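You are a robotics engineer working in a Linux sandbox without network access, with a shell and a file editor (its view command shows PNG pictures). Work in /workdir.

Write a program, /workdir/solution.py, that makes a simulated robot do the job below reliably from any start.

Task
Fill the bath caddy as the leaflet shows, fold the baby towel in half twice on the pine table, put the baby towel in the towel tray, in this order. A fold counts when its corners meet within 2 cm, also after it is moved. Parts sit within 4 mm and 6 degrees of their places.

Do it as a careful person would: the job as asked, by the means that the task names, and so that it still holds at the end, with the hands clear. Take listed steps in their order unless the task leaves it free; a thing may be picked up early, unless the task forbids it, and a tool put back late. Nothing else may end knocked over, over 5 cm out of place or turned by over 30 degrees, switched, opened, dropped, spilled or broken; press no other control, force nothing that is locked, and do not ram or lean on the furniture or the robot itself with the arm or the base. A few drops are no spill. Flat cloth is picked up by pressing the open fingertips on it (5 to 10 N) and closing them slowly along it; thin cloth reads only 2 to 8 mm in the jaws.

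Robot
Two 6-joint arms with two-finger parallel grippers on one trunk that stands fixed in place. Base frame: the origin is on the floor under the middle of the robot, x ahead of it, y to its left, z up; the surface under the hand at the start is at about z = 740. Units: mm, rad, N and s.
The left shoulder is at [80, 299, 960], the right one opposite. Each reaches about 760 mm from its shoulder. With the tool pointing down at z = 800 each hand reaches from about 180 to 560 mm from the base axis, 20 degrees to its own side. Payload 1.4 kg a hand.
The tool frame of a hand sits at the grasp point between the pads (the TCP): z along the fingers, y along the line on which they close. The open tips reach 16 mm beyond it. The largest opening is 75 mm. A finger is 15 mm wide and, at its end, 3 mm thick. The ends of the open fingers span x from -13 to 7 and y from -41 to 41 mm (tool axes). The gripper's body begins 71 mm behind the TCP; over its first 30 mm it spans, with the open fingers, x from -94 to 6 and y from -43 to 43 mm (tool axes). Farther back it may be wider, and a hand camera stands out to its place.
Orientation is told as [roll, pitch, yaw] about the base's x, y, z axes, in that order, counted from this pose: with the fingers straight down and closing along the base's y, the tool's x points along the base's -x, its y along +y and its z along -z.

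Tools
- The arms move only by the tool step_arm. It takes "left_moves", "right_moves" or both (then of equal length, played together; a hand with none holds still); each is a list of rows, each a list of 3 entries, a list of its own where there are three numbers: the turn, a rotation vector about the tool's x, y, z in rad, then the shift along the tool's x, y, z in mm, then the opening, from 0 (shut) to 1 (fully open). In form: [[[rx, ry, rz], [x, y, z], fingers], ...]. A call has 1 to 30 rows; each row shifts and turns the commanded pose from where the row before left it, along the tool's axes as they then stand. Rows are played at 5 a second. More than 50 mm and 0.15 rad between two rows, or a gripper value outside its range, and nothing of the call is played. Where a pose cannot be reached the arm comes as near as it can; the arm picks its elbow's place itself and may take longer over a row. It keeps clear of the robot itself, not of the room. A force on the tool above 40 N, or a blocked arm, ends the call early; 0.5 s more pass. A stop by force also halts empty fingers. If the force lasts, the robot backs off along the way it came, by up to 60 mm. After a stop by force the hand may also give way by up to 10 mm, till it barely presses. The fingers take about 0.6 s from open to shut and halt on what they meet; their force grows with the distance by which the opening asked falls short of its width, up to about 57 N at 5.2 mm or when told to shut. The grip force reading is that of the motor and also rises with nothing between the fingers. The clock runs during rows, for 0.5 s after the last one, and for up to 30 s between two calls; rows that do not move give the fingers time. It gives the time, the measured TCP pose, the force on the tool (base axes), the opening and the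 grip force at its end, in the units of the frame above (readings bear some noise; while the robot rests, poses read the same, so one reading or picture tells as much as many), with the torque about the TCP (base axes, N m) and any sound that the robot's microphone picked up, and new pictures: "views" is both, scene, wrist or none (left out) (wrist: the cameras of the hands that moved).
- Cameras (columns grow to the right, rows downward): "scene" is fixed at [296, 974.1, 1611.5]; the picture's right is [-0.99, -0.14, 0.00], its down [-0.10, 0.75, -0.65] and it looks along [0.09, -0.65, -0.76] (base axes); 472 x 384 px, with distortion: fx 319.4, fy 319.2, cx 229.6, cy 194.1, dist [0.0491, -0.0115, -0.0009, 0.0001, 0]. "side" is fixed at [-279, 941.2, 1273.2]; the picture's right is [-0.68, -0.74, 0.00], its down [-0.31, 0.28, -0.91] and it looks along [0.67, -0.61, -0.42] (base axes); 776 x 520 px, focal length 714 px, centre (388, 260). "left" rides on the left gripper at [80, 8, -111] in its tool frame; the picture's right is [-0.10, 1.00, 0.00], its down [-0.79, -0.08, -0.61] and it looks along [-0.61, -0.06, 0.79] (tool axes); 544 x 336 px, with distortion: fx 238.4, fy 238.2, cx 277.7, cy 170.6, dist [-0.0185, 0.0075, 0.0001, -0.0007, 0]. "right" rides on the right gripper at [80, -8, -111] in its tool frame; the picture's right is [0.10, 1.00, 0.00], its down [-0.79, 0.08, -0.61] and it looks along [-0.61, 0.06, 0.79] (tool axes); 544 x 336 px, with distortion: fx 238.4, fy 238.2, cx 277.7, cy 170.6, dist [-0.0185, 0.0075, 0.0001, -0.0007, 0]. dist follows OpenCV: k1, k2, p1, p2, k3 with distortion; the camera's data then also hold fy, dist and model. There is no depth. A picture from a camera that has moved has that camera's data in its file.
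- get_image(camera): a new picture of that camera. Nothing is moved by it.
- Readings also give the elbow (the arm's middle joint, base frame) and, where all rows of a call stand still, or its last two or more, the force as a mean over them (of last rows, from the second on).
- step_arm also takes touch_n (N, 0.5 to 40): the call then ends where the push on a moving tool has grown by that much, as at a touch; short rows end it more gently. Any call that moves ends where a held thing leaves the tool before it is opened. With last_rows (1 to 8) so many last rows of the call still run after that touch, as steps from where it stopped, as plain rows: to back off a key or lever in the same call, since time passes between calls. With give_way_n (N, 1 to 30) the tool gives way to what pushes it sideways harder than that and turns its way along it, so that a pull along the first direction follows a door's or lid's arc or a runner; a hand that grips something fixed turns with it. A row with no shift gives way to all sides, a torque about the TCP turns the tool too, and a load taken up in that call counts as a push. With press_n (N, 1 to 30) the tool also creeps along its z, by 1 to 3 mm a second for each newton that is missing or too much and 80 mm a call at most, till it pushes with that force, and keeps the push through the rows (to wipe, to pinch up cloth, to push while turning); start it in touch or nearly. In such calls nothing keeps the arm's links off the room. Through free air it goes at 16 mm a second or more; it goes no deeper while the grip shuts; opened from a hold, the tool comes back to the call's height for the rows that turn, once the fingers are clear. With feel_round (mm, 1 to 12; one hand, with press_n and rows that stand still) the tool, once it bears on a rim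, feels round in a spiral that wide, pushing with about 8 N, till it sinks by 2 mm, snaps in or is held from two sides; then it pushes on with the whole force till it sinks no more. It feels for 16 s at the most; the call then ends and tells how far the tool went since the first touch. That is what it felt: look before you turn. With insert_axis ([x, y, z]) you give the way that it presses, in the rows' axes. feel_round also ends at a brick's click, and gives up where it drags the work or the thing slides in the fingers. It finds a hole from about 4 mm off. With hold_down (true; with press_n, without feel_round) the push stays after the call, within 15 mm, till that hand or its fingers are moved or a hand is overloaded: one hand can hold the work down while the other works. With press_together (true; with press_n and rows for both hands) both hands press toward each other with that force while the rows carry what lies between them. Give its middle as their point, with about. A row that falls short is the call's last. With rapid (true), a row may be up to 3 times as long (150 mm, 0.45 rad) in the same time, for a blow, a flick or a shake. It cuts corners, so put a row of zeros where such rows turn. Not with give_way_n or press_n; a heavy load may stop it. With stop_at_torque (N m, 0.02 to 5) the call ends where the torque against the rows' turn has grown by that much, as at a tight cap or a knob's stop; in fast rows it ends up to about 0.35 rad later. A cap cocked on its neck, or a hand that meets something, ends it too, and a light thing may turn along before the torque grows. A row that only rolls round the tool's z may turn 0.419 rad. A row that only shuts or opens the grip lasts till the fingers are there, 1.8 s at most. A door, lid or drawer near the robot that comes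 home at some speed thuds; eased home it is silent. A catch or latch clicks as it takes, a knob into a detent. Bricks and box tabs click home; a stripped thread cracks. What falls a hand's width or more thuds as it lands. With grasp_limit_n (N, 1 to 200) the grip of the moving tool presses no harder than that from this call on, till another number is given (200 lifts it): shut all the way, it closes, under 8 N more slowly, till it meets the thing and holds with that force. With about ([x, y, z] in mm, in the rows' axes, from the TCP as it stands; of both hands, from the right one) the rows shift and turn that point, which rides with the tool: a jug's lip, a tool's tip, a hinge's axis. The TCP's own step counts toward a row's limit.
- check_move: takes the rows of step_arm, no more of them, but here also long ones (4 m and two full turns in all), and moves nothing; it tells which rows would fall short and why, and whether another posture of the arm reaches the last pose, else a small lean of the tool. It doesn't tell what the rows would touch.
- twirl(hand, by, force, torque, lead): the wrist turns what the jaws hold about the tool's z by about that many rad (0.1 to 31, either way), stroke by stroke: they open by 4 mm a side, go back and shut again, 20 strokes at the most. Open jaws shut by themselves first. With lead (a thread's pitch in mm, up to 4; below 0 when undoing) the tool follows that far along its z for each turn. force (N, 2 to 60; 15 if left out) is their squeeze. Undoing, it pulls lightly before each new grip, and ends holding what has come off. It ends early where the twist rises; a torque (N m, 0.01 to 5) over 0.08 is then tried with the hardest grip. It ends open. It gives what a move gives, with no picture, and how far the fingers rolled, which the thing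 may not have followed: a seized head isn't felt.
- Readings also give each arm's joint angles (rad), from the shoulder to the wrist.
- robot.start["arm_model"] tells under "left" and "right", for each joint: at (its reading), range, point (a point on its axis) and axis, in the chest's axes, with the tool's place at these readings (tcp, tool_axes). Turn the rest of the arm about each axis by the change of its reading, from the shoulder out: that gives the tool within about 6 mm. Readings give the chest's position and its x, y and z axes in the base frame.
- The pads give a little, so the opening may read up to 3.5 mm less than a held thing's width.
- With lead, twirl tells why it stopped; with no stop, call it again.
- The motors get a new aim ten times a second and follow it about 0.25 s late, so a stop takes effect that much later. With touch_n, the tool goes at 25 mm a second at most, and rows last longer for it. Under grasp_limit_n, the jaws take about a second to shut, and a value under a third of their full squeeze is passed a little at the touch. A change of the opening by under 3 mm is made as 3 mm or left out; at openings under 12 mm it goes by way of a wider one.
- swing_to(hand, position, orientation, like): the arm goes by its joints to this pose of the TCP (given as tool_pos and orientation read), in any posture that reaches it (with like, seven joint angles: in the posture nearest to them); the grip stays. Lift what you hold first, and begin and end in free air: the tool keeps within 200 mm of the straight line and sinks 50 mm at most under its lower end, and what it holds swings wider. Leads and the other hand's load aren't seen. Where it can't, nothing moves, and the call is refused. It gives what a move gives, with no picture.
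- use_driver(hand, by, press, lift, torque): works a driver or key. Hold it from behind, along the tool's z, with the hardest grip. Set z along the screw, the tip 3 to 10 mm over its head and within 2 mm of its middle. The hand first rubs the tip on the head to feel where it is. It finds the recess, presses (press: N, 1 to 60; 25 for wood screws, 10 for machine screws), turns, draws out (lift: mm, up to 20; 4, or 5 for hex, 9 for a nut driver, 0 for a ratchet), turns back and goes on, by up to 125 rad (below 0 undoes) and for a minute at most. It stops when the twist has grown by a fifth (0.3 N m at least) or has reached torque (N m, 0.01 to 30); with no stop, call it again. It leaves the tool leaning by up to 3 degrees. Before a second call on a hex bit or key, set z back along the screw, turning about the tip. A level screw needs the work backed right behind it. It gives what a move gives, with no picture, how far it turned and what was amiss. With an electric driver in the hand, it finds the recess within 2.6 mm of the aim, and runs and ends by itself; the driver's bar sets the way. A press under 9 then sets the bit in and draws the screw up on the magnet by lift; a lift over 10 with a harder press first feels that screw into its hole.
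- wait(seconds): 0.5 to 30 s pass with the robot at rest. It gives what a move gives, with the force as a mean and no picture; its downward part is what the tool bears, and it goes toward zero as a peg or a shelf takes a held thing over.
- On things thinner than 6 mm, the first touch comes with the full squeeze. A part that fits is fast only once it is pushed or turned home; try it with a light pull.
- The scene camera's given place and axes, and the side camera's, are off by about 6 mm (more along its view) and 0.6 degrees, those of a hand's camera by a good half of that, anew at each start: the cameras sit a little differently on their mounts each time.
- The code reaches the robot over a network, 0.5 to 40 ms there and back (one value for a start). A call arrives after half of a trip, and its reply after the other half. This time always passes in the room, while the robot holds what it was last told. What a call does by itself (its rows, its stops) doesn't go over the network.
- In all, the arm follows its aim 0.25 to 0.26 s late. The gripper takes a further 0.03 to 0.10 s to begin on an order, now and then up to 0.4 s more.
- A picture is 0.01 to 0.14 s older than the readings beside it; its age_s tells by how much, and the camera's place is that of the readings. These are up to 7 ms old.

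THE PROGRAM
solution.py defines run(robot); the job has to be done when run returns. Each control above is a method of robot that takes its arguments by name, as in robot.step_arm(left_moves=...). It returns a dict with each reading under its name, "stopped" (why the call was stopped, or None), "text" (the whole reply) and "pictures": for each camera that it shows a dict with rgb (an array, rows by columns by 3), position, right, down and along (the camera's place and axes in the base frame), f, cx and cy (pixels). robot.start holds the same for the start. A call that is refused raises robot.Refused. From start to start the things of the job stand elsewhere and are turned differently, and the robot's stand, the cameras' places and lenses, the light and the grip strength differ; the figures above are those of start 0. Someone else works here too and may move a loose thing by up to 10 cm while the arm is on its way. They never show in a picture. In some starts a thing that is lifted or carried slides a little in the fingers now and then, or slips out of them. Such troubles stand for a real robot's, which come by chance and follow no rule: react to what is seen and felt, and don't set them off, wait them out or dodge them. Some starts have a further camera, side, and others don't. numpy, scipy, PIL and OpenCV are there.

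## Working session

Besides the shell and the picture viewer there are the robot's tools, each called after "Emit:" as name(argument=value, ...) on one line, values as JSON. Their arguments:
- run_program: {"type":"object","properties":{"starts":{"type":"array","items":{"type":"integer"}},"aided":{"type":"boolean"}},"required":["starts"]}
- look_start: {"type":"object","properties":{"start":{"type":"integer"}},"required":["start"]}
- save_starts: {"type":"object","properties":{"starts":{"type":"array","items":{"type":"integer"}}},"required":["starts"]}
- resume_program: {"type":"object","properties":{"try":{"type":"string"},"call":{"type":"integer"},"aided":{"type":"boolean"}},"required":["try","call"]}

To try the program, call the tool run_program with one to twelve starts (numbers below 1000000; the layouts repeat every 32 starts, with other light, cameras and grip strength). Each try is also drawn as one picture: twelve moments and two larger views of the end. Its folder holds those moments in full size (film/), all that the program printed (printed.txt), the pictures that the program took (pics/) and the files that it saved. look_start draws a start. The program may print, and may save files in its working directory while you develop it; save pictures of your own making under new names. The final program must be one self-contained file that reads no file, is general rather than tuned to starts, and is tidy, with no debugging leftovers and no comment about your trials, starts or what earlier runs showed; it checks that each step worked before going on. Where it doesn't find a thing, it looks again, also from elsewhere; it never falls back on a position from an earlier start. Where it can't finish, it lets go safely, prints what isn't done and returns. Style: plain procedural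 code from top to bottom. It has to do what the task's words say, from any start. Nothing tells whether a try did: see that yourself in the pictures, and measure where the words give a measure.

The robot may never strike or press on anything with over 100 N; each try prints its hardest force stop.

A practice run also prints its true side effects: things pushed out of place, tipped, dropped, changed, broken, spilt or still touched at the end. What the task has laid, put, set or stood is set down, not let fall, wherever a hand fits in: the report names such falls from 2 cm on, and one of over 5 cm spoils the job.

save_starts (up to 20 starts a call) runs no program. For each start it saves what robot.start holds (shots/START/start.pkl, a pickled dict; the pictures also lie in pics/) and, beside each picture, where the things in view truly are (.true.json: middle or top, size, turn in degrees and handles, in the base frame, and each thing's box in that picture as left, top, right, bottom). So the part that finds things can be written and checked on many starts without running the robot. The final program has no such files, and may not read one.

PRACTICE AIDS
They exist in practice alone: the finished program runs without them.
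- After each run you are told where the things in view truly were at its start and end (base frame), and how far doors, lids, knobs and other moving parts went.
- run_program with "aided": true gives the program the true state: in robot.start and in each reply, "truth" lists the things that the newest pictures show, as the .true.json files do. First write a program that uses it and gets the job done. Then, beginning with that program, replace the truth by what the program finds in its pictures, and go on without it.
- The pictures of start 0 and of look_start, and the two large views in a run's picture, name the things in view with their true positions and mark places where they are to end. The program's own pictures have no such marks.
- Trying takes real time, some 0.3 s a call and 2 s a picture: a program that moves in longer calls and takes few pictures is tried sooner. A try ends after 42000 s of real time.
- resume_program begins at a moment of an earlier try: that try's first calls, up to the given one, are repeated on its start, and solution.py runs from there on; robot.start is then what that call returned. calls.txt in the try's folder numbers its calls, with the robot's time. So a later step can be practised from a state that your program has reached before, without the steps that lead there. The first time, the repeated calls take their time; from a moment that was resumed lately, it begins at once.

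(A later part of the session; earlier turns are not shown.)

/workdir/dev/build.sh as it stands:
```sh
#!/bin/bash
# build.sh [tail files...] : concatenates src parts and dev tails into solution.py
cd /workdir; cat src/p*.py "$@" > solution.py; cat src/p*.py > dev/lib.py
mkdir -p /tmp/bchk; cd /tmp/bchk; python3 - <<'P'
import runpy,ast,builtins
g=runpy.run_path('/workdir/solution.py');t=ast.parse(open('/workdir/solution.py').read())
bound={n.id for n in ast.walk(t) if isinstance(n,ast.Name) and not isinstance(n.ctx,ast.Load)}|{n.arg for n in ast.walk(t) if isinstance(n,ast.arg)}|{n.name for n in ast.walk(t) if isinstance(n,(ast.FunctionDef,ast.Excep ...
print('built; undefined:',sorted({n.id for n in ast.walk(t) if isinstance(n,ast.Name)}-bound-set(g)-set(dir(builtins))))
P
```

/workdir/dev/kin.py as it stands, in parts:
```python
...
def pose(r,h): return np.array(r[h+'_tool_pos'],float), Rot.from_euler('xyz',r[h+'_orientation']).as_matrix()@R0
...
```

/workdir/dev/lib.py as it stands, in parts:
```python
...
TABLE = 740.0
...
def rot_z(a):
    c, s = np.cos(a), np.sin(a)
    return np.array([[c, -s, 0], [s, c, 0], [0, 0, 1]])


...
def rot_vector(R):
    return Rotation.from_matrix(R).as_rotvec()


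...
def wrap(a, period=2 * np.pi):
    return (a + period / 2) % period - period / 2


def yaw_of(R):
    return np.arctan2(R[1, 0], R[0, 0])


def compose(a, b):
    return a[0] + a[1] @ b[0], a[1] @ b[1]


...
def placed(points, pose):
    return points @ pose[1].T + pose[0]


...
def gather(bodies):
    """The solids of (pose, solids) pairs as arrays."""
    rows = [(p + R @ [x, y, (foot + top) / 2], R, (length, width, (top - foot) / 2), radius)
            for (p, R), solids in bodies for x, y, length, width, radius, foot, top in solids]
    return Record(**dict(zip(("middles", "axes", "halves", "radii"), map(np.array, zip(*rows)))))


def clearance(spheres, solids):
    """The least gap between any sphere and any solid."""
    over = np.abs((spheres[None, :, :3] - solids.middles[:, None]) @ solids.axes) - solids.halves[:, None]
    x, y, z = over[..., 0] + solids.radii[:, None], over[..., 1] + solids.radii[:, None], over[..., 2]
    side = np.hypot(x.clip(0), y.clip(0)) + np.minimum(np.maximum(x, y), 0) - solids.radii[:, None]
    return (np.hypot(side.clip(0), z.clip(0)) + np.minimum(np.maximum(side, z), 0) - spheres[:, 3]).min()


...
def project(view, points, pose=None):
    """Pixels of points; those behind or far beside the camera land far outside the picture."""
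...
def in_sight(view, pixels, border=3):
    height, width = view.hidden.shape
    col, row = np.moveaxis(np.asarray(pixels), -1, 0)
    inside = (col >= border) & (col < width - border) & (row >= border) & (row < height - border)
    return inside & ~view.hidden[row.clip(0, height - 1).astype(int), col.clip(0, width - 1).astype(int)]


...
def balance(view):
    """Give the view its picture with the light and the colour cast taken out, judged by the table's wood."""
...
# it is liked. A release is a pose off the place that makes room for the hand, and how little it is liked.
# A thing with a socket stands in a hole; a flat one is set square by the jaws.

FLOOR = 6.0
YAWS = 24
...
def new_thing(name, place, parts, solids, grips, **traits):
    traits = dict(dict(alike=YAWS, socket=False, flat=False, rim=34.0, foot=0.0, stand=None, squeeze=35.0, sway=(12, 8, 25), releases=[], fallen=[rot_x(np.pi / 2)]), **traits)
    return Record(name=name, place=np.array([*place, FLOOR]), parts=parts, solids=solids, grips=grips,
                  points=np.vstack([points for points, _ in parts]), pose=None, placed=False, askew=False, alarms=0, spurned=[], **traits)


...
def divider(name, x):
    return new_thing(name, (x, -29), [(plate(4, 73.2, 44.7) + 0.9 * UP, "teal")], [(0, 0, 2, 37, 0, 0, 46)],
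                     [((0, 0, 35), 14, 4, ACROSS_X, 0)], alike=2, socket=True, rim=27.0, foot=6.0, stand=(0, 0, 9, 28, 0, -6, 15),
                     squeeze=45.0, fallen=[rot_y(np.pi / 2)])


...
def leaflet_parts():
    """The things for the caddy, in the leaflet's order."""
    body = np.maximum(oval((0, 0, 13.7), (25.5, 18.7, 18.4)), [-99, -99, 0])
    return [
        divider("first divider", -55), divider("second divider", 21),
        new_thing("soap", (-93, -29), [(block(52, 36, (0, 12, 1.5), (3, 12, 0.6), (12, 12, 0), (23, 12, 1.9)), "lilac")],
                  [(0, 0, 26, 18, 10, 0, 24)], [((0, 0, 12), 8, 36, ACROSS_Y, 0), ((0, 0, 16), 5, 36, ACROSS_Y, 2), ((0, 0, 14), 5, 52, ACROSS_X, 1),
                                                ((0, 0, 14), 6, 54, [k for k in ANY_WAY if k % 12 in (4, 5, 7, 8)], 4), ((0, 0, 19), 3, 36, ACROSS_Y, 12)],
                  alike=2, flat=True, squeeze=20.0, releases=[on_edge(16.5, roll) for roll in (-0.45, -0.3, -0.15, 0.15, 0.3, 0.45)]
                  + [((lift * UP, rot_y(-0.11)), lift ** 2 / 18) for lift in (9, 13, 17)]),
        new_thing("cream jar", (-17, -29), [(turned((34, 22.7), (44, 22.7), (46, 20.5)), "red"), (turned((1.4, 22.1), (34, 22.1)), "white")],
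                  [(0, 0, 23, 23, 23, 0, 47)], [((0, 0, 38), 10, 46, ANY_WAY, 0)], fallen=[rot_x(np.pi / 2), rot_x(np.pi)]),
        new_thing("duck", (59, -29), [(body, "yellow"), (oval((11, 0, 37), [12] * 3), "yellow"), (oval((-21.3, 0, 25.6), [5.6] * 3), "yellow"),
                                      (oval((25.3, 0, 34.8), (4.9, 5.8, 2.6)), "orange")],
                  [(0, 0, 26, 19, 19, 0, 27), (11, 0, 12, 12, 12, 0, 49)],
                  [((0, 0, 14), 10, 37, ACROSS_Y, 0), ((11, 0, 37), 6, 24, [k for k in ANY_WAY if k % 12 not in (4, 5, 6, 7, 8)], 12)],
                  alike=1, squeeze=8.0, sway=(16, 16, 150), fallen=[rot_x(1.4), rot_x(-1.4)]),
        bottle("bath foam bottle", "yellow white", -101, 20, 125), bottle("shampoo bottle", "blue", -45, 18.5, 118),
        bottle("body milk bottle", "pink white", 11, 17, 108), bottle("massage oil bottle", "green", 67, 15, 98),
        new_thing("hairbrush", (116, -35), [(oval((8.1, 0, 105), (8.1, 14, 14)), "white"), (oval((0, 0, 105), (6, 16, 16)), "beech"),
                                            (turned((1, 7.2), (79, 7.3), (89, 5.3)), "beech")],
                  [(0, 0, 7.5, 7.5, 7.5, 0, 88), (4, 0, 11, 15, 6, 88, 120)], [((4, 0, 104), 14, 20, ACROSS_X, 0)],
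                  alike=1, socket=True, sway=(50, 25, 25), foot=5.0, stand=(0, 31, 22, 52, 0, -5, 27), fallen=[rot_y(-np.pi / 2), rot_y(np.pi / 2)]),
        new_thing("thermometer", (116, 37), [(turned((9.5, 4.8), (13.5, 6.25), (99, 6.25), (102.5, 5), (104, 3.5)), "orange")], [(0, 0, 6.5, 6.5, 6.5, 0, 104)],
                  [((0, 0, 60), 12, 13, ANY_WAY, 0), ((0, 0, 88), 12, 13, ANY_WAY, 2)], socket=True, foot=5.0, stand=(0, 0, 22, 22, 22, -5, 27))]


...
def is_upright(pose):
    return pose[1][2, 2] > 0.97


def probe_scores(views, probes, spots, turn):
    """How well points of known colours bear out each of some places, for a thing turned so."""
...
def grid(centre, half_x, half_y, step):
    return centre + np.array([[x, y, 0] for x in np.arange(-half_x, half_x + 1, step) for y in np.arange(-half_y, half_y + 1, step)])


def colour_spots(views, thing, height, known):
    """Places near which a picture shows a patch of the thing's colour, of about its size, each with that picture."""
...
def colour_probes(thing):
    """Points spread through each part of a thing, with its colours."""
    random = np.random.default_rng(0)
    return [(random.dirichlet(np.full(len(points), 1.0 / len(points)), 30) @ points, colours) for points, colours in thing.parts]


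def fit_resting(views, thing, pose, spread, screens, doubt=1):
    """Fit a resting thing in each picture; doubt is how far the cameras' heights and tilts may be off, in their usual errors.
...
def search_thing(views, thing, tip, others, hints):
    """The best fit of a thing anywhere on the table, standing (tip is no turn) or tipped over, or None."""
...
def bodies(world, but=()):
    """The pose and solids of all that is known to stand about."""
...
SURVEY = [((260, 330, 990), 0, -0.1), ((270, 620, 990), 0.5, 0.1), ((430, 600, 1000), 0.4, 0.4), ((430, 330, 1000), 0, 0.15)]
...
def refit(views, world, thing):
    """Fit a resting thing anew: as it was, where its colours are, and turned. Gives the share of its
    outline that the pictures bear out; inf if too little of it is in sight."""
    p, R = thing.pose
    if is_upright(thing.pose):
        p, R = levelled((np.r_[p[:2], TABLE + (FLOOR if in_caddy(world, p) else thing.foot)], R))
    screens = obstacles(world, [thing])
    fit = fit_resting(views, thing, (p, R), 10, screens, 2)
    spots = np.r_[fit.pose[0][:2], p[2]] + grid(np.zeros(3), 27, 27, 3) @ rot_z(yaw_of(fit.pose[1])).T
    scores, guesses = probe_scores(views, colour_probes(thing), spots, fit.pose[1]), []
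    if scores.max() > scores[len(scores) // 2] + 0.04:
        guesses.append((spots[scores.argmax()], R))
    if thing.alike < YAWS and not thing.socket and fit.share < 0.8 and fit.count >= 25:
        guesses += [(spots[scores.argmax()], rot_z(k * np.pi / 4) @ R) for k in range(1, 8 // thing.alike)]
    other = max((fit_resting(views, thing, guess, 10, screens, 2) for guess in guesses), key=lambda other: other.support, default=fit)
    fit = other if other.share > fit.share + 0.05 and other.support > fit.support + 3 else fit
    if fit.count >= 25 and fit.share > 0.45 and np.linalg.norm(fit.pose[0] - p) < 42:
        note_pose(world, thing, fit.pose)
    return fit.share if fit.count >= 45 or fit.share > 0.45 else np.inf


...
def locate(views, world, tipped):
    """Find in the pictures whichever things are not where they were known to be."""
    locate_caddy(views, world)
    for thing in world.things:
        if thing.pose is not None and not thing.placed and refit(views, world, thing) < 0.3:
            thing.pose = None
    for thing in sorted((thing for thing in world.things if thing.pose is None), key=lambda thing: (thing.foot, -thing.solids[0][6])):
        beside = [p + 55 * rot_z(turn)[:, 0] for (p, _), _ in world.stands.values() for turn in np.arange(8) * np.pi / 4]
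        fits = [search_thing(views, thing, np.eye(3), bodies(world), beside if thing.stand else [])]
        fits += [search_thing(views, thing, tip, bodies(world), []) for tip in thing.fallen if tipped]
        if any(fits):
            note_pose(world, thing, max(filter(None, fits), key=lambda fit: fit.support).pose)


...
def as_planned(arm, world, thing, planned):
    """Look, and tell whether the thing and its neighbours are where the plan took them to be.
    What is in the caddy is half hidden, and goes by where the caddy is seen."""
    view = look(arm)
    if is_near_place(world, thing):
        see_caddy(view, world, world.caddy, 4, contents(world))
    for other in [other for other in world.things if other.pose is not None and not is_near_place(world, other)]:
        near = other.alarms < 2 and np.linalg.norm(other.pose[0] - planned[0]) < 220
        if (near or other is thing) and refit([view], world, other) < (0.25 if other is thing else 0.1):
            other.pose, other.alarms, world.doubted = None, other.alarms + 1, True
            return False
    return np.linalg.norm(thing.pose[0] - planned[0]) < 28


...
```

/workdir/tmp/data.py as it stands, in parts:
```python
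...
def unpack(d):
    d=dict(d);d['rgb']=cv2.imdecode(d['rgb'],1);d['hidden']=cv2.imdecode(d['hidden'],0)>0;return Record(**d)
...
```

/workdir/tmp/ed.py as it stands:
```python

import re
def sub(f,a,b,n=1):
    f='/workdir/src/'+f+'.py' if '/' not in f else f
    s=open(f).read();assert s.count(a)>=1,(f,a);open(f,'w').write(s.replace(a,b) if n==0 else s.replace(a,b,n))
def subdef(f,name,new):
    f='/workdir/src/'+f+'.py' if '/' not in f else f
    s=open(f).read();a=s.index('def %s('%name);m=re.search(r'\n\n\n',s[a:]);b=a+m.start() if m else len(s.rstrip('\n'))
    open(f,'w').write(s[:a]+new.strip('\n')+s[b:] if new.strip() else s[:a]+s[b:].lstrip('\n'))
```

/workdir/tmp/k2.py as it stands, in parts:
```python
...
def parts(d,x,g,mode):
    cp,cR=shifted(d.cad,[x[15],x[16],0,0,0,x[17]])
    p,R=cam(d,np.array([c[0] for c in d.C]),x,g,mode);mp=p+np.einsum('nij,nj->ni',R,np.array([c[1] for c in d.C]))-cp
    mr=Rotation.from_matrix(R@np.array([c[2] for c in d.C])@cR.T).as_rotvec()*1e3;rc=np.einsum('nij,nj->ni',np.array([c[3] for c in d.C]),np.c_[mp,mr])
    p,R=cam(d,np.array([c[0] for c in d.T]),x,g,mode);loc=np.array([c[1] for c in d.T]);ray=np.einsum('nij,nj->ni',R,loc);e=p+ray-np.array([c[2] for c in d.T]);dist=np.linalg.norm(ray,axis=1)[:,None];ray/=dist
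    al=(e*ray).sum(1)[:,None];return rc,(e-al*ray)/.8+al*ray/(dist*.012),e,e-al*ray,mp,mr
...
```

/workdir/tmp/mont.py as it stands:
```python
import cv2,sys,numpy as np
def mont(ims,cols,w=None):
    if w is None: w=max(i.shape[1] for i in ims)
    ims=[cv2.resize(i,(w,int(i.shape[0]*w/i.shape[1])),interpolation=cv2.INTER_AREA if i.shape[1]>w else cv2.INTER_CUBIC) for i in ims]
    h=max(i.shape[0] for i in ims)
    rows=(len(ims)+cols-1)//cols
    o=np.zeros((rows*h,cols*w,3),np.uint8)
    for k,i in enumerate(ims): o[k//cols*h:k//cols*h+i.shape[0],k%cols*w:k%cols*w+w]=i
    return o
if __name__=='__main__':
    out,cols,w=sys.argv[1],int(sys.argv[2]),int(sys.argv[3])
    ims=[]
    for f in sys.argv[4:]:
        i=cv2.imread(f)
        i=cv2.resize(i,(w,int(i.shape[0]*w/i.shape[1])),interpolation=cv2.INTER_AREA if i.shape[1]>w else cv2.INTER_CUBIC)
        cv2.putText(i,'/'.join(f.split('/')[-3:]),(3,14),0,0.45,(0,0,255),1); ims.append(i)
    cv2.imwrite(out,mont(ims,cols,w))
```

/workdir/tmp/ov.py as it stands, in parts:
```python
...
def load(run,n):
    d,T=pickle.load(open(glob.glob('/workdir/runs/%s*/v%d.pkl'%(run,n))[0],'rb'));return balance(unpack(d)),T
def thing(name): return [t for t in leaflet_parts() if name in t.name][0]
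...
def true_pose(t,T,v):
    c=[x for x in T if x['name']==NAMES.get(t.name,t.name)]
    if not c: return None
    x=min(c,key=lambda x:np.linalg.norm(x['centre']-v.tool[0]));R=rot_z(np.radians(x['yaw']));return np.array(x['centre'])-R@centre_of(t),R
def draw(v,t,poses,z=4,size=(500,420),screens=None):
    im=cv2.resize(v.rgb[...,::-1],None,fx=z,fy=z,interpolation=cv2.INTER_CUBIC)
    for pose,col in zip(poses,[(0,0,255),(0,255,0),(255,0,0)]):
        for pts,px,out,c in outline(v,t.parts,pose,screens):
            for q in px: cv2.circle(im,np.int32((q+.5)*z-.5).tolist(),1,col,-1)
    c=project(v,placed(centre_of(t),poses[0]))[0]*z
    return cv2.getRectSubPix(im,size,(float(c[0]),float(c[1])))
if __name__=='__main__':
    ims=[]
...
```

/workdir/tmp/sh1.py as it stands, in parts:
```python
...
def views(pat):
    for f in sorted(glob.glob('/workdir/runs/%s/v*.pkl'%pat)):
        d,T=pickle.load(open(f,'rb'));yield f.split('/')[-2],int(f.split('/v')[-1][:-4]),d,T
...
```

```bash
cd /workdir/tmp && cat > b5.py <<'E'
from ov import *
import re,time,lib
bad=0;tot=0;t0=time.time()
for d in sorted(glob.glob('/workdir/runs/13[01]_*')+glob.glob('/workdir/runs/119_*')+glob.glob('/workdir/runs/093_*')+glob.glob('/workdir/runs/078_*'))[int(sys.argv[1])::2]:
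    L=open(d+'/log.txt').read();m=re.search(r'survey (\d+)',L)
    st=sorted(glob.glob(d+'/state*.pkl'),key=lambda f:int(f.split('state')[1][:-4]))
    if not m or not st: continue
    e=int(m.group(1));ns=[k for k in sorted(int(f.split('/v')[-1][:-4]) for f in glob.glob(d+'/v*.pkl')) if k<=e][-10:]
    V=[pickle.load(open(d+'/v%d.pkl'%n,'rb')) for n in ns]
    i=[k for k,(v,T) in enumerate(V) if np.linalg.norm(v['tool'][0]-SURVEY[0][0])<25]
    if not i: continue
    V=V[i[-1]:i[-1]+4];views=[balance(unpack(v)) for v,T in V]
    w=pickle.load(open(st[0],'rb'))[1]
    t=thing('hairbrush');w.things=[x for x in w.things if x.name!='hairbrush'];w.stands.pop('hairbrush',None)
    p=true_pose(t,sum([T for v,T in V],[]),views[0])
    if p is None: print(d[-12:],'no truth');continue
    beside = [p + 55 * rot_z(turn)[:, 0] for (p, _), _ in w.stands.values() for turn in np.arange(8) * np.pi / 4]
    r=search_thing(views,t,np.eye(3),bodies(w),beside);tot+=1
    if r is None or np.linalg.norm(r.pose[0]-p[0])>8 or abs(wrap(yaw_of(r.pose[1])-yaw_of(p[1])))>.3:
        bad+=1;print(d[-12:],p[0].round(),r and ((r.pose[0]-p[0]).round(),round(np.degrees(wrap(yaw_of(r.pose[1])-yaw_of(p[1])))),round(r.share,2),round(r.support)))
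print(bad,tot,time.time()-t0)
E
python3 b5.py 0 & python3 b5.py 1; wait
```

```text
/078_start11 [330. 198. 745.] (array([118., 355.,  -0.]), 106, np.float64(0.49), 28)
/078_start23 [253. 223. 745.] None
s/078_start7 [276. 336. 745.] None
s/078_start9 [291. 222. 745.] None
/093_start12 [221. 349. 745.] None
/093_start14 [253. 250. 745.] (array([449., 319.,  -0.]), 137, np.float64(0.52), 8)
/093_start19 [346. 255. 745.] None
/093_start23 [253. 223. 745.] None
s/093_start6 [271. 248. 745.] None
s/093_start9 [291. 222. 745.] None
/119_start33 [310. 215. 745.] None
/119_start37 [235. 261. 745.] None
/119_start54 [317. 270. 745.] None
/119_start72 [386. 284. 745.] (array([ 58., 252.,  -0.]), -179, np.float64(0.65), 27)
/119_start79 [232. 219. 745.] (array([359., 396.,   0.]), -105, np.float64(0.5), 29)
/119_start87 [253. 223. 745.] None
130_start115 [346. 255. 745.] (array([113.,  12.,  -0.]), 32, np.float64(0.48), 10)
130_start119 [253. 223. 745.] (array([-5., -0.,  0.]), -57, np.float64(0.46), 8)
18 26 92.76231694221497
s/078_start1 [310. 215. 745.] None
s/078_start5 [235. 261. 745.] (array([208., 245.,  -0.]), 78, np.float64(0.62), 34)
s/078_start8 [386. 284. 745.] None
/093_start11 [330. 198. 745.] (array([119., 352.,   0.]), 157, np.float64(0.54), 43)
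/093_start13 [308. 220. 745.] None
/093_start20 [293. 191. 745.] None
/093_start34 [276. 225. 745.] None
s/093_start8 [386. 284. 745.] None
/119_start29 [256. 198. 745.] (array([147., 296.,  -0.]), 70, np.float64(0.77), 22)
/119_start36 [250. 210. 745.] (array([553., 393.,   1.]), -160, np.float64(0.47), 7)
/119_start51 [346. 255. 745.] (array([42., 79.,  0.]), 77, np.float64(0.55), 10)
/119_start71 [276. 336. 745.] None
/119_start75 [330. 198. 745.] (array([134., 356.,  -0.]), -95, np.float64(0.55), 47)
/119_start84 [293. 191. 745.] None
130_start103 [276. 336. 745.] None
130_start114 [202. 319. 745.] None
131_start193 [310. 215. 745.] None
131_start225 [310. 215. 745.] None
18 27 94.49852538108826
```

```bash
cd /workdir && for d in runs/13[01]_* runs/119_* runs/093_*; do echo -n "${d##*/}:$(grep -m1 -o 'survey [0-9]*' $d/log.txt | cut -d' ' -f2):$(grep -m1 -o "hairb', '[^']*" $d/log.txt | cut -c10- | sed 's/ t0.0//')  "; done; grep -n "survey" dev/spy.py | cut -c1-300
```

```text
130_start100:68:e-3,-2,-0 y1  130_start101:68:e-2,-0,-0 y-0  130_start103:93:e-0,-2,0 y0  130_start104:69:e2,1,0 y-0  130_start114:92:e1,-9,0 y179  130_start115:75:e114,12,-0 y32  130_start116:68:e0,0,-0 y1  130_start119:93:e-5,-1,-0 y-2  130_start129:68:e-0,0,-0 y7  130_start133:68:e-3,-1,-0 y-1  130_start97:92:e-1,-3,-2 y-7  130_start99:69:e-2,-1,0 y-0  131_start161:92:e0,-1,1 y-1  131_start165:68:e1,-1,-0 y13  131_start193:92:None  131_start197:68:e-1,0,-0 y10  131_start225:68:e-1,-1,-0 y6  131_start97:68:e-2,-0,-0 y2  119_start29:68:e-2,0,-0 y-1  119_start33:68:e-1,-1,-0 y7  119_start36:68:e-2,-2,-0 y-1  119_start37:68:e-3,-1,-0 y2  119_start51:75:e-7,6,-0 y47  119_start54:68:e-0,-2,-0 y-3  119_start71:69:e-1,1,-0 y-5  119_start72:68:e2,2,-0 y10  119_start75:68:e-0,-4,-0 y4  119_start79:69:e-1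,-1,-0 y2  119_start84:92:e-1,-0,-1 y2  119_start87:92:e-1,-2,-0 y2  093_start11:69:e-1,-5,-0 y3  093_start12:68:e-3,-2,-0 y5  093_start13:68:e-0,0,-0 y1  093_start14:68:e-1,-2,-0 y2  093_start15:69:e-0,-0,-0 y1  093_start19:78:e-7,6,0 y19  093_start20:92:e1,-0,-0 y0  093_start23:68:e0,1,-0 y3  093_start34:68:e-4,2,0 y-2  093_start6:68:e-3,-1,-0 y0  093_start8:75:e0,-1,-0 y10  093_start9:93:e-1,-5,-0 y-11  62:def _survey(r,arm,world):
64:    P('survey',G.robot.n,[(t.name[:5],err(t,t.pose)) for t in world.things if not t.placed],world.leaflet[0])
65:spy('survey',_survey)
```

```bash
cd /workdir/tmp && python3 - <<'E'
from ed import *
subdef('p4_things','search_thing','''def turned_round(thing, pose):
    """The pose in which a thing's first part stays where it is, and the others lie on its other side."""
    return compose(pose, (thing.parts[0][0].mean(0) * [2, 2, 0], rot_z(np.pi)))


def search_thing(views, thing, tip, others, hints):
    """The best fit of a thing anywhere on the table, standing (tip is no turn) or tipped over, or None.
    Hints are poses that are likely."""
    standing = tip[2, 2] > 0.9
    lift = thing.foot if standing else -(thing.points @ tip[2]).min()
    middle, solids = thing.parts[0][0].mean(0), gather(others)
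    probes = colour_probes(thing)
    yaws = np.linspace(0, 2 * np.pi / (thing.alike if standing else 1), 1 if standing and thing.alike == YAWS else YAWS, endpoint=False)

    def is_free(pose):
        return clearance(np.array([[*placed(middle, pose), 0]]), solids) > 2

    def best_fit(poses, least):
        fits = [fit_resting(views, thing, pose, 10, gather(others + [(pose, [thing.stand])]) if standing and thing.stand else solids) for pose in poses]
        return max((fit for fit in fits if is_free(fit.pose) and fit.share > least and fit.support > 6), key=lambda fit: fit.support, default=None)

    scores = [(probe_scores(views, probes[:1], p[None], R)[0], (p, R)) for p, R in hints]
    hinted = best_fit([pose for score, pose in sorted(scores, key=lambda item: -item[0])[:4] if score > 0.2], 0.55)
    if hinted:
        return hinted
    guesses = []
    for spot, view in colour_spots(views, thing, lift + middle @ tip[2], solids):
        options = []
        for turn in (rot_z(yaw) @ tip for yaw in yaws):
            spots = grid(np.r_[(spot - turn @ middle)[:2], TABLE + lift], *[21 if len(yaws) > 1 else 48] * 2, 3)
            scores = probe_scores(views, probes, spots, turn) + probe_scores([view], probes, spots, turn)
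            options.append((scores.max(), (spots[scores.argmax()], turn)))
        guesses += sorted((option for option in options if is_free(option[1])), key=lambda item: -item[0])[:3]
    return best_fit([pose for score, pose in sorted(guesses, key=lambda item: -item[0])[:14] if score > 0.6], 0.45)
''')
E
cd ..; dev/build.sh; cd tmp; python3 - <<'E'
s=open('b5.py').read()
a=s.index('    beside =');b=s.index('    r=search')
s=s[:a]+"    th=[x for x in w.things if x.name=='thermometer'][0]\n    beside=[(th.pose[0]-62*rot_z(y)[:,1],rot_z(y)) for y in np.arange(48)*np.pi/24]\n"+s[b:]
open('b5.py','w').write(s)
E
python3 b5.py 0 & python3 b5.py 1; wait
```

```text
built; undefined: []Traceback (most recent call last):
  File "/workdir/tmp/b5.py", line 18, in <module>
    beside=[(th.pose[0]-62*rot_z(y)[:,1],rot_z(y)) for y in np.arange(48)*np.pi/24]
             ~~~~~~~^^^
TypeError: 'NoneType' object is not subscriptable
Traceback (most recent call last):
  File "/workdir/tmp/b5.py", line 18, in <module>
    beside=[(th.pose[0]-62*rot_z(y)[:,1],rot_z(y)) for y in np.arange(48)*np.pi/24]
             ~~~~~~~^^^
TypeError: 'NoneType' object is not subscriptable
```

```bash
cd /workdir/tmp && python3 - <<'E'
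from ed import *
sub('p6_caddy','''        beside = [p + 55 * rot_z(turn)[:, 0] for (p, _), _ in world.stands.values() for turn in np.arange(8) * np.pi / 4]
        fits = [search_thing(views, thing, np.eye(3), bodies(world), beside if thing.stand else [])]
''','''        mates = [world.stands[other.name][0][0] for other in world.things if other.name in world.stands and other.mate == thing.mate and other is not thing]
        hints = [(p - R @ thing.mate, R) for p in mates for R in map(rot_z, np.arange(64) * np.pi / 32)]
        fits = [search_thing(views, thing, np.eye(3), bodies(world), hints)]
''')
sub('p4_things','stand=None, squeeze','stand=None, mate=None, squeeze')
sub('p4_things','''                     squeeze=45.0, fallen''','''                     mate=(52, 0, 0), squeeze=45.0, fallen''')
sub('p4_things','''stand=(0, 31, 22, 52, 0, -5, 27), fallen''','''stand=(0, 31, 22, 52, 0, -5, 27), mate=(0, 62, 0),
                  fallen''')
sub('p4_things','''stand=(0, 0, 22, 22, 22, -5, 27))]''','''stand=(0, 0, 22, 22, 22, -5, 27), mate=(0, 62, 0))]''')
sub('p4_things','''# A thing with a socket stands in a hole; a flat one is set square by the jaws.
''','''# A thing with a socket stands in a hole; a flat one is set square by the jaws. A mate is the way to
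# the other thing in the same stand.
''')
sub('p6_caddy','''    other = max((fit_resting(views, thing, guess, 10, screens, 2) for guess in guesses), key=lambda other: other.support, default=fit)
    fit = other if other.share > fit.share + 0.05 and other.support > fit.support + 3 else fit''','''    if thing.alike == 1 and thing.socket and is_upright(fit.pose):
        guesses.append(turned_round(thing, fit.pose))
    other = max((fit_resting(views, thing, guess, 10, screens, 2) for guess in guesses), key=lambda other: other.support, default=fit)
    fit = other if other.share > fit.share + 0.05 and other.support > fit.support + 3 * (other.share < fit.share + 0.12) else fit''')
sub('p6_caddy','''    return np.linalg.norm(thing.pose[0] - planned[0]) < 28
''','''    return np.linalg.norm(thing.pose[0] - planned[0]) < 28 and np.linalg.norm(rot_vector(planned[1].T @ thing.pose[1])) < 0.7
''')
E
cd ..; dev/build.sh; cd tmp; cat > b5.py <<'E'
from ov import *
import re,time,lib
bad=0;tot=0;t0=time.time()
for d in sorted(sum((glob.glob('/workdir/runs/%s_*'%r) for r in sys.argv[2:]),[]))[int(sys.argv[1])::2]:
    L=open(d+'/log.txt').read();m=re.search(r'survey (\d+)',L)
    st=sorted(glob.glob(d+'/state*.pkl'),key=lambda f:int(f.split('state')[1][:-4]))
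    if not m or not st: continue
    e=int(m.group(1));ns=[k for k in sorted(int(f.split('/v')[-1][:-4]) for f in glob.glob(d+'/v*.pkl')) if k<=e][-10:]
    V=[pickle.load(open(d+'/v%d.pkl'%n,'rb')) for n in ns]
    i=[k for k,(v,T) in enumerate(V) if np.linalg.norm(v['tool'][0]-SURVEY[0][0])<25]
    if not i: continue
    TT=sum([T for v,T in V],[]);V=V[i[-1]:i[-1]+4];views=[balance(unpack(v)) for v,T in V]
    w=pickle.load(open(st[0],'rb'))[1];w.things=leaflet_parts();w.stands={};w.stood=[]
    locate(views,w,False);tot+=1
    for t in w.things:
        p=true_pose(t,TT,Record(tool=t.pose or (np.zeros(3),)))
        if p is None: continue
        dy=t.pose and (0 if t.alike==YAWS else wrap(yaw_of(t.pose[1])-yaw_of(p[1]),2*np.pi/t.alike))
        if t.pose is None or np.linalg.norm(t.pose[0]-p[0])>12 or abs(dy)>.3:
            bad+=1;print(d[-12:],t.name,p[0].round(),t.pose and ((t.pose[0]-p[0]).round(),round(np.degrees(dy))))
print(bad,tot,time.time()-t0)
E
python3 b5.py 0 13? 119 093 078 & python3 b5.py 1 13? 119 093 078; wait
```

```text
built; undefined: []
s/078_start1 hairbrush [310. 215. 745.] (array([-0., -0.,  0.]), -37)
s/078_start1 thermometer [371. 225. 745.] None
s/078_start5 hairbrush [235. 261. 745.] None
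s/078_start8 hairbrush [386. 284. 745.] None
/093_start13 hairbrush [308. 220. 745.] None
/093_start20 thermometer [355. 188. 745.] None
s/093_start8 hairbrush [386. 284. 745.] None
/119_start29 hairbrush [256. 198. 745.] None
/119_start51 hairbrush [346. 255. 745.] None
/119_start84 thermometer [355. 188. 745.] None
/130_start97 hairbrush [310. 215. 745.] (array([-3., -0.,  0.]), -32)
/130_start97 thermometer [371. 225. 745.] None
131_start161 thermometer [371. 225. 745.] None
131_start193 soap [316. 587. 740.] None
131_start193 hairbrush [310. 215. 745.] None
131_start193 thermometer [371. 225. 745.] None
131_start225 hairbrush [310. 215. 745.] (array([-2., -1.,  0.]), -29)
17 27 187.3519184589386
/078_start23 soap [528. 684. 740.] (array([ 5., 13., -0.]), -86)
/078_start23 hairbrush [253. 223. 745.] None
/078_start27 thermometer [329. 232. 745.] None
s/078_start9 hairbrush [291. 222. 745.] (array([-0., -2.,  0.]), -33)
s/078_start9 thermometer [353. 217. 745.] None
/093_start19 hairbrush [346. 255. 745.] None
/093_start23 soap [528. 684. 740.] (array([ 6., 15., -1.]), -90)
s/093_start6 hairbrush [271. 248. 745.] None
s/093_start9 hairbrush [291. 222. 745.] (array([-1., -1.,  0.]), -34)
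s/093_start9 thermometer [353. 217. 745.] None
/119_start33 hairbrush [310. 215. 745.] (array([-2., -1.,  0.]), -32)
/119_start72 hairbrush [386. 284. 745.] None
130_start115 hairbrush [346. 255. 745.] None
/130_start99 hairbrush [338. 255. 745.] None
131_start165 hairbrush [235. 261. 745.] None
15 26 197.73950910568237
```

```bash
cd /workdir/tmp && cat > b6.py <<'E'
from ov import *
import re
def sv(run):
    d=glob.glob('/workdir/runs/'+run.replace('_','_start'))[0]
    L=open(d+'/log.txt').read();m=re.search(r'survey (\d+)',L)
    st=sorted(glob.glob(d+'/state*.pkl'),key=lambda f:int(f.split('state')[1][:-4]))
    e=int(m.group(1));ns=[k for k in sorted(int(f.split('/v')[-1][:-4]) for f in glob.glob(d+'/v*.pkl')) if k<=e][-10:]
    V=[pickle.load(open(d+'/v%d.pkl'%n,'rb')) for n in ns]
    i=[k for k,(v,T) in enumerate(V) if np.linalg.norm(v['tool'][0]-SURVEY[0][0])<25]
    return [balance(unpack(v)) for v,T in V[i[-1]:i[-1]+4]],sum([T for v,T in V],[]),pickle.load(open(st[0],'rb'))[1]
if __name__=='__main__':
  ims=[]
  for a in sys.argv[1:]:
    run,name=a.split(':');views,T,w=sv(run);t=thing(name);p=true_pose(t,T,views[0])
    for v in views:
        if not in_sight(v,project(v,placed(t.points,p))).any(): continue
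        f=fit_resting([v],t,p,10,gather([(p,[t.stand])]) if t.stand else None)
        print(a,'%.2f/%d'%(f.share,f.count),(f.pose[0]-p[0]).round(),[probe_scores([v],[pr],p[0][None],p[1])[0].round(2) for pr in colour_probes(t)])
        ims.append(draw(v,t,[f.pose],z=3,size=(200,200)))
  cv2.imwrite('a.png',mont(ims,6))
E
python3 b6.py 131_165:hairbrush 093_8:hairbrush 130_115:hairbrush 130_99:hairbrush 130_97:thermo 093_20:thermo 093_9:thermo 131_193:soap 093_23:soap
```

```text
131_165:hairbrush 0.82/48 [-0. -1. -0.] [np.float64(0.29), np.float64(0.07), np.float64(0.22)]
093_8:hairbrush 0.87/47 [-0. -1. -0.] [np.float64(0.27), np.float64(0.21), np.float64(0.48)]
093_8:hairbrush 0.87/45 [ 2.  0. -0.] [np.float64(0.31), np.float64(0.17), np.float64(0.21)]
130_115:hairbrush 0.81/24 [-0.  1. -0.] [np.float64(0.0), np.float64(0.02), np.float64(0.29)]
130_99:hairbrush 0.76/22 [-0. -1. -0.] [np.float64(0.0), np.float64(0.27), np.float64(0.52)]
130_97:thermo 0.00/0 [0. 0. 0.] [np.float64(0.29)]
130_97:thermo 0.00/0 [0. 0. 0.] [np.float64(0.21)]
093_20:thermo 0.93/27 [-0.  1. -0.] [np.float64(0.34)]
093_9:thermo 0.00/0 [0. 0. 0.] [np.float64(0.14)]
131_193:soap 0.89/50 [-5.  0.  0.] [np.float64(0.13)]
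131_193:soap 0.95/48 [-4.  1.  0.] [np.float64(0.24)]
093_23:soap 0.97/37 [-3.  6.  0.] [np.float64(0.34)]
093_23:soap 0.81/31 [ 2.  4. -0.] [np.float64(0.3)]
093_23:soap 0.68/43 [3. 6. 0.] [np.float64(0.0)]
093_23:soap 0.90/52 [-0.  5.  0.] [np.float64(0.44)]
```

View /workdir/tmp/a.png

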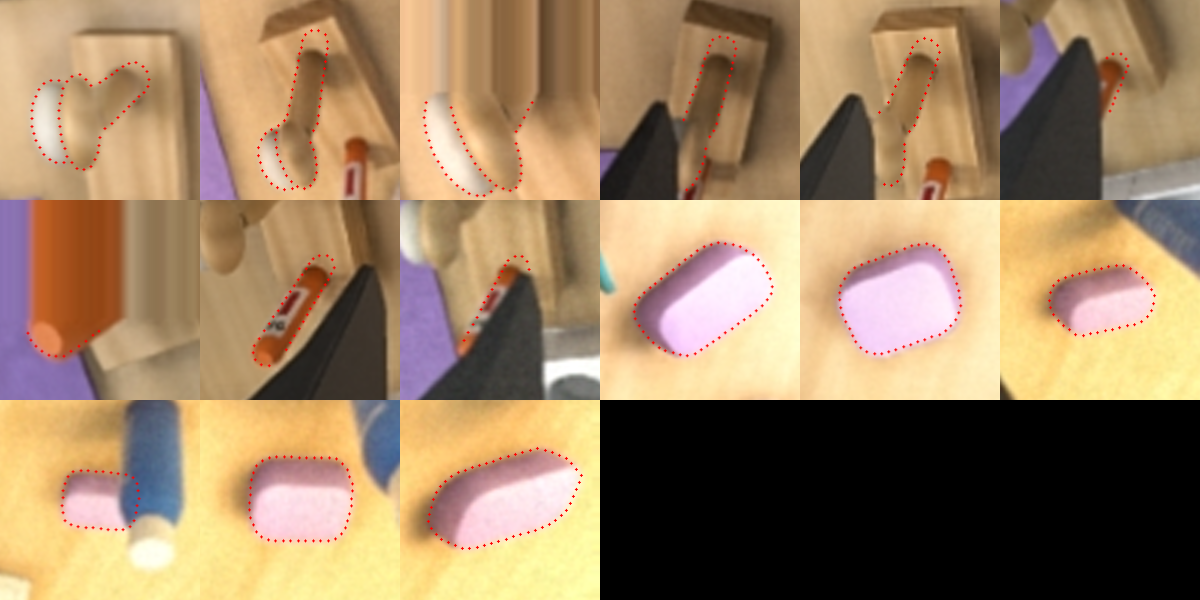

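```bash
cd /workdir/tmp && python3 - <<'E'
from ed import *
sub('p4_things','''    scores = [(probe_scores(views, probes[:1], p[None], R)[0], (p, R)) for p, R in hints]
    hinted = best_fit([pose for score, pose in sorted(scores, key=lambda item: -item[0])[:4] if score > 0.2], 0.55)
    if hinted:
        return hinted
    guesses = []
''','''    hinted, guesses = best_fit(hints, 0.6), []
    if hinted and hinted.support > 15:
        return hinted
''')
sub('p4_things','''    return best_fit([pose for score, pose in sorted(guesses, key=lambda item: -item[0])[:14] if score > 0.6], 0.45)''','''    return best_fit([pose for score, pose in sorted(guesses, key=lambda item: -item[0])[:14] if score > 0.5] + [hinted and hinted.pose] * bool(hinted), 0.45)''')
sub('p6_caddy','np.arange(64) * np.pi / 32','np.arange(YAWS) * 2 * np.pi / YAWS')
E
cd ..; dev/build.sh; cd tmp; python3 b5.py 0 13? 119 093 078 & python3 b5.py 1 13? 119 093 078; wait
```

```text
built; undefined: []
/078_start23 soap [528. 684. 740.] (array([ 5., 13., -0.]), -86)
/078_start27 thermometer [329. 232. 745.] None
s/078_start9 hairbrush [291. 222. 745.] (array([-0., -2.,  0.]), -33)
s/078_start9 thermometer [353. 217. 745.] None
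/093_start23 soap [528. 684. 740.] (array([ 6., 15., -1.]), -90)
s/093_start9 hairbrush [291. 222. 745.] (array([-1., -1.,  0.]), -34)
s/093_start9 thermometer [353. 217. 745.] None
130_start115 second divider [429. 516. 746.] (array([13.,  3.,  0.]), 0)
8 26 183.75708270072937
s/078_start1 hairbrush [310. 215. 745.] (array([-0., -0.,  0.]), -37)
s/078_start1 thermometer [371. 225. 745.] None
/093_start20 thermometer [355. 188. 745.] None
/119_start84 thermometer [355. 188. 745.] None
/130_start97 hairbrush [310. 215. 745.] (array([-3., -0.,  0.]), -32)
/130_start97 thermometer [371. 225. 745.] None
131_start161 thermometer [371. 225. 745.] None
131_start193 soap [316. 587. 740.] None
131_start193 hairbrush [310. 215. 745.] None
131_start193 thermometer [371. 225. 745.] None
10 27 186.1583104133606
```

```bash
cd /workdir/tmp && python3 - <<'E'
from ed import *
sub('p4_things','''    return best_fit([pose for score, pose in sorted(guesses, key=lambda item: -item[0])[:14] if score > 0.5] + [hinted and hinted.pose] * bool(hinted), 0.45)''','''    likely = [pose for score, pose in sorted(guesses, key=lambda item: -item[0])[:14] if score > 0.5]
    return best_fit(likely + [hinted.pose] if hinted else likely, 0.45)''')
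E
cd ..; grep -n -A45 "== duck" runs/130_start101/log.txt | cut -c1-200 | head -60; grep -E "PLAN|RECOVER" runs/130_start101/log.txt | tail -n +5 | cut -c1-200; cat runs/130_start101/printed.txt | cut -c1-250
```

```text
120:== duck mark 410
121-PLAN 410 duck final c3 (0, 12) l0.2 [330.6 368.8 739.9]
122-  refit 414 duck 0.92 s0.92 n71 e-1,1,0 y1 t0/0
123-  refit 417 duck 0.97 s0.97 n89 e-2,1,2 y0 t0/0
124-  refit 420 duck 0.89 s0.89 n95 e-2,0,2 y-0 t1/0
125- picked 424 True w 33.2 ['s0.75 n79'] [-0.1 -1.4 -0.5]
126-  hand 427 ['s0.12 n95', 's0.12 n94'] e-1,2,-1 y2 t2/0 d [1.  0.5 0.7] [-10.3  28.7 -28.6] w 33.2
127-  caddy cs0.98 n65 (array([-1.1,  0.5, -1.1]), array([ 2.9, -1.7,  3.4]))
128-REGAIN 428 left stopped in row 7 (left hand): the held thing left the tool; the commanded pose is now the measured one [ -199.3   269.2  -376.8   256.9  -222.4 -1408. ]
129-REGAIN 429 right stopped in row 7 (left hand): the held thing left the tool; the commanded pose is now the measured one [ -9.5 -19.5 -21.2  20.9 -23.8 -16.8]
130-RECOVER 430 duck stopped in row 7 (left hand): the held thing left the tool; the commanded pose is now the  [336.3 359.5 843.9] [([357.0, 412.0, 757.0], 96, 101.0)]
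131-survey 450 [('duck', 'e-12,-1,7 y5 t0/96'), ('bath ', 'e-3,5,2 t0/0'), ('shamp', 'e-7,-0,-0 t0/0'), ('body ', 'e-4,2,1 t0/0'), ('massa', 'e-2,2,0 t0/0'), ('hairb', 'e-3,-1,0 y-1 t0/0'), ('therm', 
132-PLAN 450 duck final c3 (0, 0) l0.1 [344.9 410.9 739.8]
133-REGAIN 451 left None [  348.1  -302.5   782.1  -389.8  -130.2 -1514.8]
134-  refit 454 duck inf s0.00 n0 e-12,-1,7 y5 t0/96
135-  refit 457 duck 0.36 s0.30 n78 e-12,-1,7 y5 t0/96
136-  refit 460 duck 0.42 s0.35 n76 e-12,-1,7 y5 t0/96
137-  move 462 [-1.2  1.2 -1.9]
138- picked 465 True w 36.3 ['s0.22 n95'] [-0.   0.5  0. ]
139-  hand 468 ['s0.25 n96', 's0.19 n96'] e-12,3,8 y-44 t0/108 d [0. 0. 0.] [0. 0. 0.] w 36.3
140-  caddy cs0.98 n52 (array([-0.2,  0.4, -2.1]), array([ 0.7, -3.3,  5.6]))
141-  hand 472 ['s0.29 n99', 's0.20 n100'] e8,-5,9 y-44 t1/110 d [0. 0. 0.] [0. 0. 0.] w 36.3
142-  caddy cs0.96 n113 (array([ 0.4, -2. ,  2.5]), array([-2.6,  3.4, -5.4]))
143-  hand 475 ['s0.28 n86', 's0.13 n95'] e8,-5,9 y-44 t1/109 d [0. 0. 0.] [0. 0. 0.] w 36.3
144-  caddy cs1.00 n115 (array([ 0. , -0.6, -0.1]), array([-1.1,  0.6,  0.6]))
145-  SINK 494 h 2.2 miss [ 0.5 -0.  -1.1] at [ 1.4 -0.4] end [ 1.4 -0.4]
146-  hand 496 ['s0.06 n26', 's0.16 n37'] e8,-5,9 y-45 t0/109 d [0. 0. 0.] [0. 0. 0.] w 36.0
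147-  caddy cs0.97 n107 (array([ 0.1,  0.6, -0. ]), array([ 0.5, -3.6,  0.2]))
148- letgo 496 z 2.7 None
149-  caddy cs1.00 n139 (array([1.4, 0.1, 1.6]), array([ 4.7, -0.3,  1.7]))
150-  caddy cs0.99 n175 (array([-0.4,  1. ,  0.9]), array([-0.7,  4.3, -0.7]))
151- FINAL 507 duck False s0.32 n132 None TRUE off [-3.6 -8.  -9.5] yaw 45 tilt 111
152-survey 525 [('duck', 'e6,13,4 y-14 t0/111'), ('bath ', 'e-2,5,3 t0/0'), ('shamp', 'e-5,2,1 t0/0'), ('body ', 'e-4,2,1 t0/0'), ('massa', 'e-2,3,0 t0/0'), ('hairb', 'e-3,-0,-0 y0 t0/0'), ('therm', '
153-PLAN 525 duck final c13 (1, 1) l0.1 [439.2 285.1 740. ]
154-  refit 528 duck 0.46 s0.39 n56 e3,13,10 y-10 t0/111
155-  refit 531 duck 0.44 s0.26 n64 e3,13,10 y-10 t0/111
156-  move 532 [-0.5 -1.7 -1.1]
157-  refit 534 duck 0.47 s0.26 n55 e-3,4,8 y51 t0/111
158- picked 540 False w 32.2 ['s0.26 n55'] None
159-PLAN 540 duck final c13 (1, 3) l0.5 [430.4 276.  744.8]
160-  caddy cs1.00 n216 (array([ 0.1, -1.2,  0. ]), array([-1.2,  0.5, -2.3]))
161-  caddy cs0.99 n188 (array([ 0.3, -0.1,  0.5]), array([ 0.3, -1.2,  0.1]))
162-  caddy cs0.99 n160 (array([-0.2,  0.6,  0.5]), array([-0.8, -1.9,  3.7]))
163-  move 553 [-2.1  1.8 -2.2]
164- picked 556 False w 31.9 ['cs0.99 n160'] None
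165-PLAN 556 duck final c13 (1, 3) l0.5 [430.6 275.3 744.8]
--
319:== duck mark 899
320-survey 916 [('duck', 'e4,8,2 y-164 t0/96')] [740. 400. 740.]
321-PLAN 916 duck final c20 (1, 11) l0.3 [454.3 275.9 740.1]
322-  refit 919 duck 0.40 s0.27 n65 e4,8,2 y-164 t0/96
323-  refit 922 duck 0.46 s0.33 n75 e2,1,8 y117 t0/96
324-  move 924 [-0.9 -1.8 -1.6]
325-  caddy cs0.94 n44 (array([-0.2, -4.2, -0.7]), array([-6.1, -4. ,  0.9]))
326-  move 927 [-1.2 -1.3 -3. ]
327- picked 930 False w 31.9 ['cs0.94 n44'] None
328-PLAN 930 duck final c26 (1, 11) l0.3 [451.8 264.5 746.1]
329-  caddy cs0.99 n73 (array([-0. ,  0.8, -0.8]), array([-3. , -3.6, -4.5]))
330-  caddy cs0.97 n59 (array([-0.2,  1. , -0.5]), array([-6.3, -1.9,  2.7]))
331-  caddy cs0.95 n42 (array([ 0.1, -2.1, -0.9]), array([-3.4, -2.1, -1.6]))
PLAN 410 duck final c3 (0, 12) l0.2 [330.6 368.8 739.9]
RECOVER 430 duck stopped in row 7 (left hand): the held thing left the tool; the commanded pose is now the  [336.3 359.5 843.9] [([357.0, 412.0, 757.0], 96, 101.0)]
PLAN 450 duck final c3 (0, 0) l0.1 [344.9 410.9 739.8]
PLAN 525 duck final c13 (1, 1) l0.1 [439.2 285.1 740. ]
PLAN 540 duck final c13 (1, 3) l0.5 [430.4 276.  744.8]
PLAN 556 duck final c13 (1, 3) l0.5 [430.6 275.3 744.8]
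PLAN 572 duck final c13 (1, 3) l0.5 [430.9 275.  744.8]
PLAN 587 duck final c13 (1, 3) l0.5 [430.7 275.1 744.8]
PLAN 601 duck final c13 (1, 3) l0.5 [430.6 275.2 744.8]
PLAN 614 bath foam bottle final c1 (1, 1) l0.7 [632.2 431.4 742.4]
PLAN 661 shampoo bottle final c1 (0, 3) l0.3 [376.1 679.9 740.6]
PLAN 705 body milk bottle final c0 (0, 1) l0.2 [451.9 514.4 740.5]
PLAN 750 massage oil bottle final c2 (0, 1) l0.4 [524.7 516.5 740. ]
PLAN 792 hairbrush final c0 (0, 6) l0.0 [231.7 260.4 744.6]
PLAN 834 thermometer final c0 (0, 23) l0.2 [295.7 253.9 745. ]
PLAN 916 duck final c20 (1, 11) l0.3 [454.3 275.9 740.1]
PLAN 930 duck final c26 (1, 11) l0.3 [451.8 264.5 746.1]
PLAN 945 duck final c26 (1, 11) l0.3 [451.5 264.2 746.1]
PLAN 961 duck final c26 (1, 11) l0.3 [451.7 264.6 746.1]
PLAN 975 duck final c26 (1, 11) l0.3 [451.8 264.3 746.1]
PLAN 991 duck final c26 (1, 11) l0.3 [451.5 264.7 746.1]
PLAN 1005 duck final c26 (1, 11) l0.3 [451.7 264.7 746.1]
PLAN 1018 duck final c26 (1, 11) l0.3 [451.7 264.4 746.1]
PLAN 1067 duck final c18 (1, 12) l0.3 [455.1 267.8 740.1]
RECOVER 1085 duck stopped in row 4 (left hand): the held thing left the tool; the commanded pose is now the  [445.3 273.2 799.9] [([449.0, 261.0, 763.0], 97, -28.0)]
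PLAN 1105 duck final c20 (1, 12) l0.3 [451.7 269.  745.5]
PLAN 1118 duck final c20 (1, 12) l0.3 [452.5 268.4 745.5]
PLAN 1133 duck final c20 (1, 12) l0.3 [452.7 267.4 745.5]
RECOVER 1146 duck stopped in row 2 (left hand): the held thing left the tool; the commanded pose is now the  [442.  273.6 795.3] [([451.0, 260.0, 761.0], 96, -16.0)]
PLAN 1169 duck final c13 (1, 13) l0.0 [448.4 267.2 745.9]
PLAN 1184 duck final c13 (1, 13) l0.0 [448.1 262.  745.9]
PLAN 1198 duck final c13 (1, 13) l0.0 [448.3 261.6 745.9]
PLAN 1211 duck final c13 (1, 13) l0.0 [448.7 261.4 745.9]
PLAN 1258 duck final c18 (1, 12) l-0.2 [451.8 263.1 739.7]
PLAN 1275 duck final c18 (1, 12) l-0.2 [451.1 261.3 739.7]
PLAN 1290 duck final c18 (1, 12) l-0.2 [451.  261.3 739.7]
PLAN 1306 duck final c18 (1, 12) l-0.2 [451.2 261.3 739.7]
PLAN 1322 duck final c18 (1, 12) l-0.2 [450.9 261.5 739.7]
PLAN 1337 duck final c18 (1, 12) l-0.2 [451.  261.5 739.7]
PLAN 1350 duck final c18 (1, 12) l-0.2 [450.8 261.1 739.7]
PLAN 1363 duck final c18 (1, 12) l-0.2 [451.  261.1 739.7]
While freeing the towel: stopped in row 5 (left hand): the force on the tool passed its limit at 40 N (the readings are from after the stop); the commanded pose is now the measured one
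While moving the duck: stopped in row 7 (left hand): the held thing left the tool; the commanded pose is now the measured one
While moving the duck: stopped in row 4 (left hand): the held thing left the tool; the commanded pose is now the measured one
While moving the duck: stopped in row 2 (left hand): the held thing left the tool; the commanded pose is now the measured one
The caddy is filled, and the towel lies folded in the tray. Not done: the duck does not sit quite right.
```

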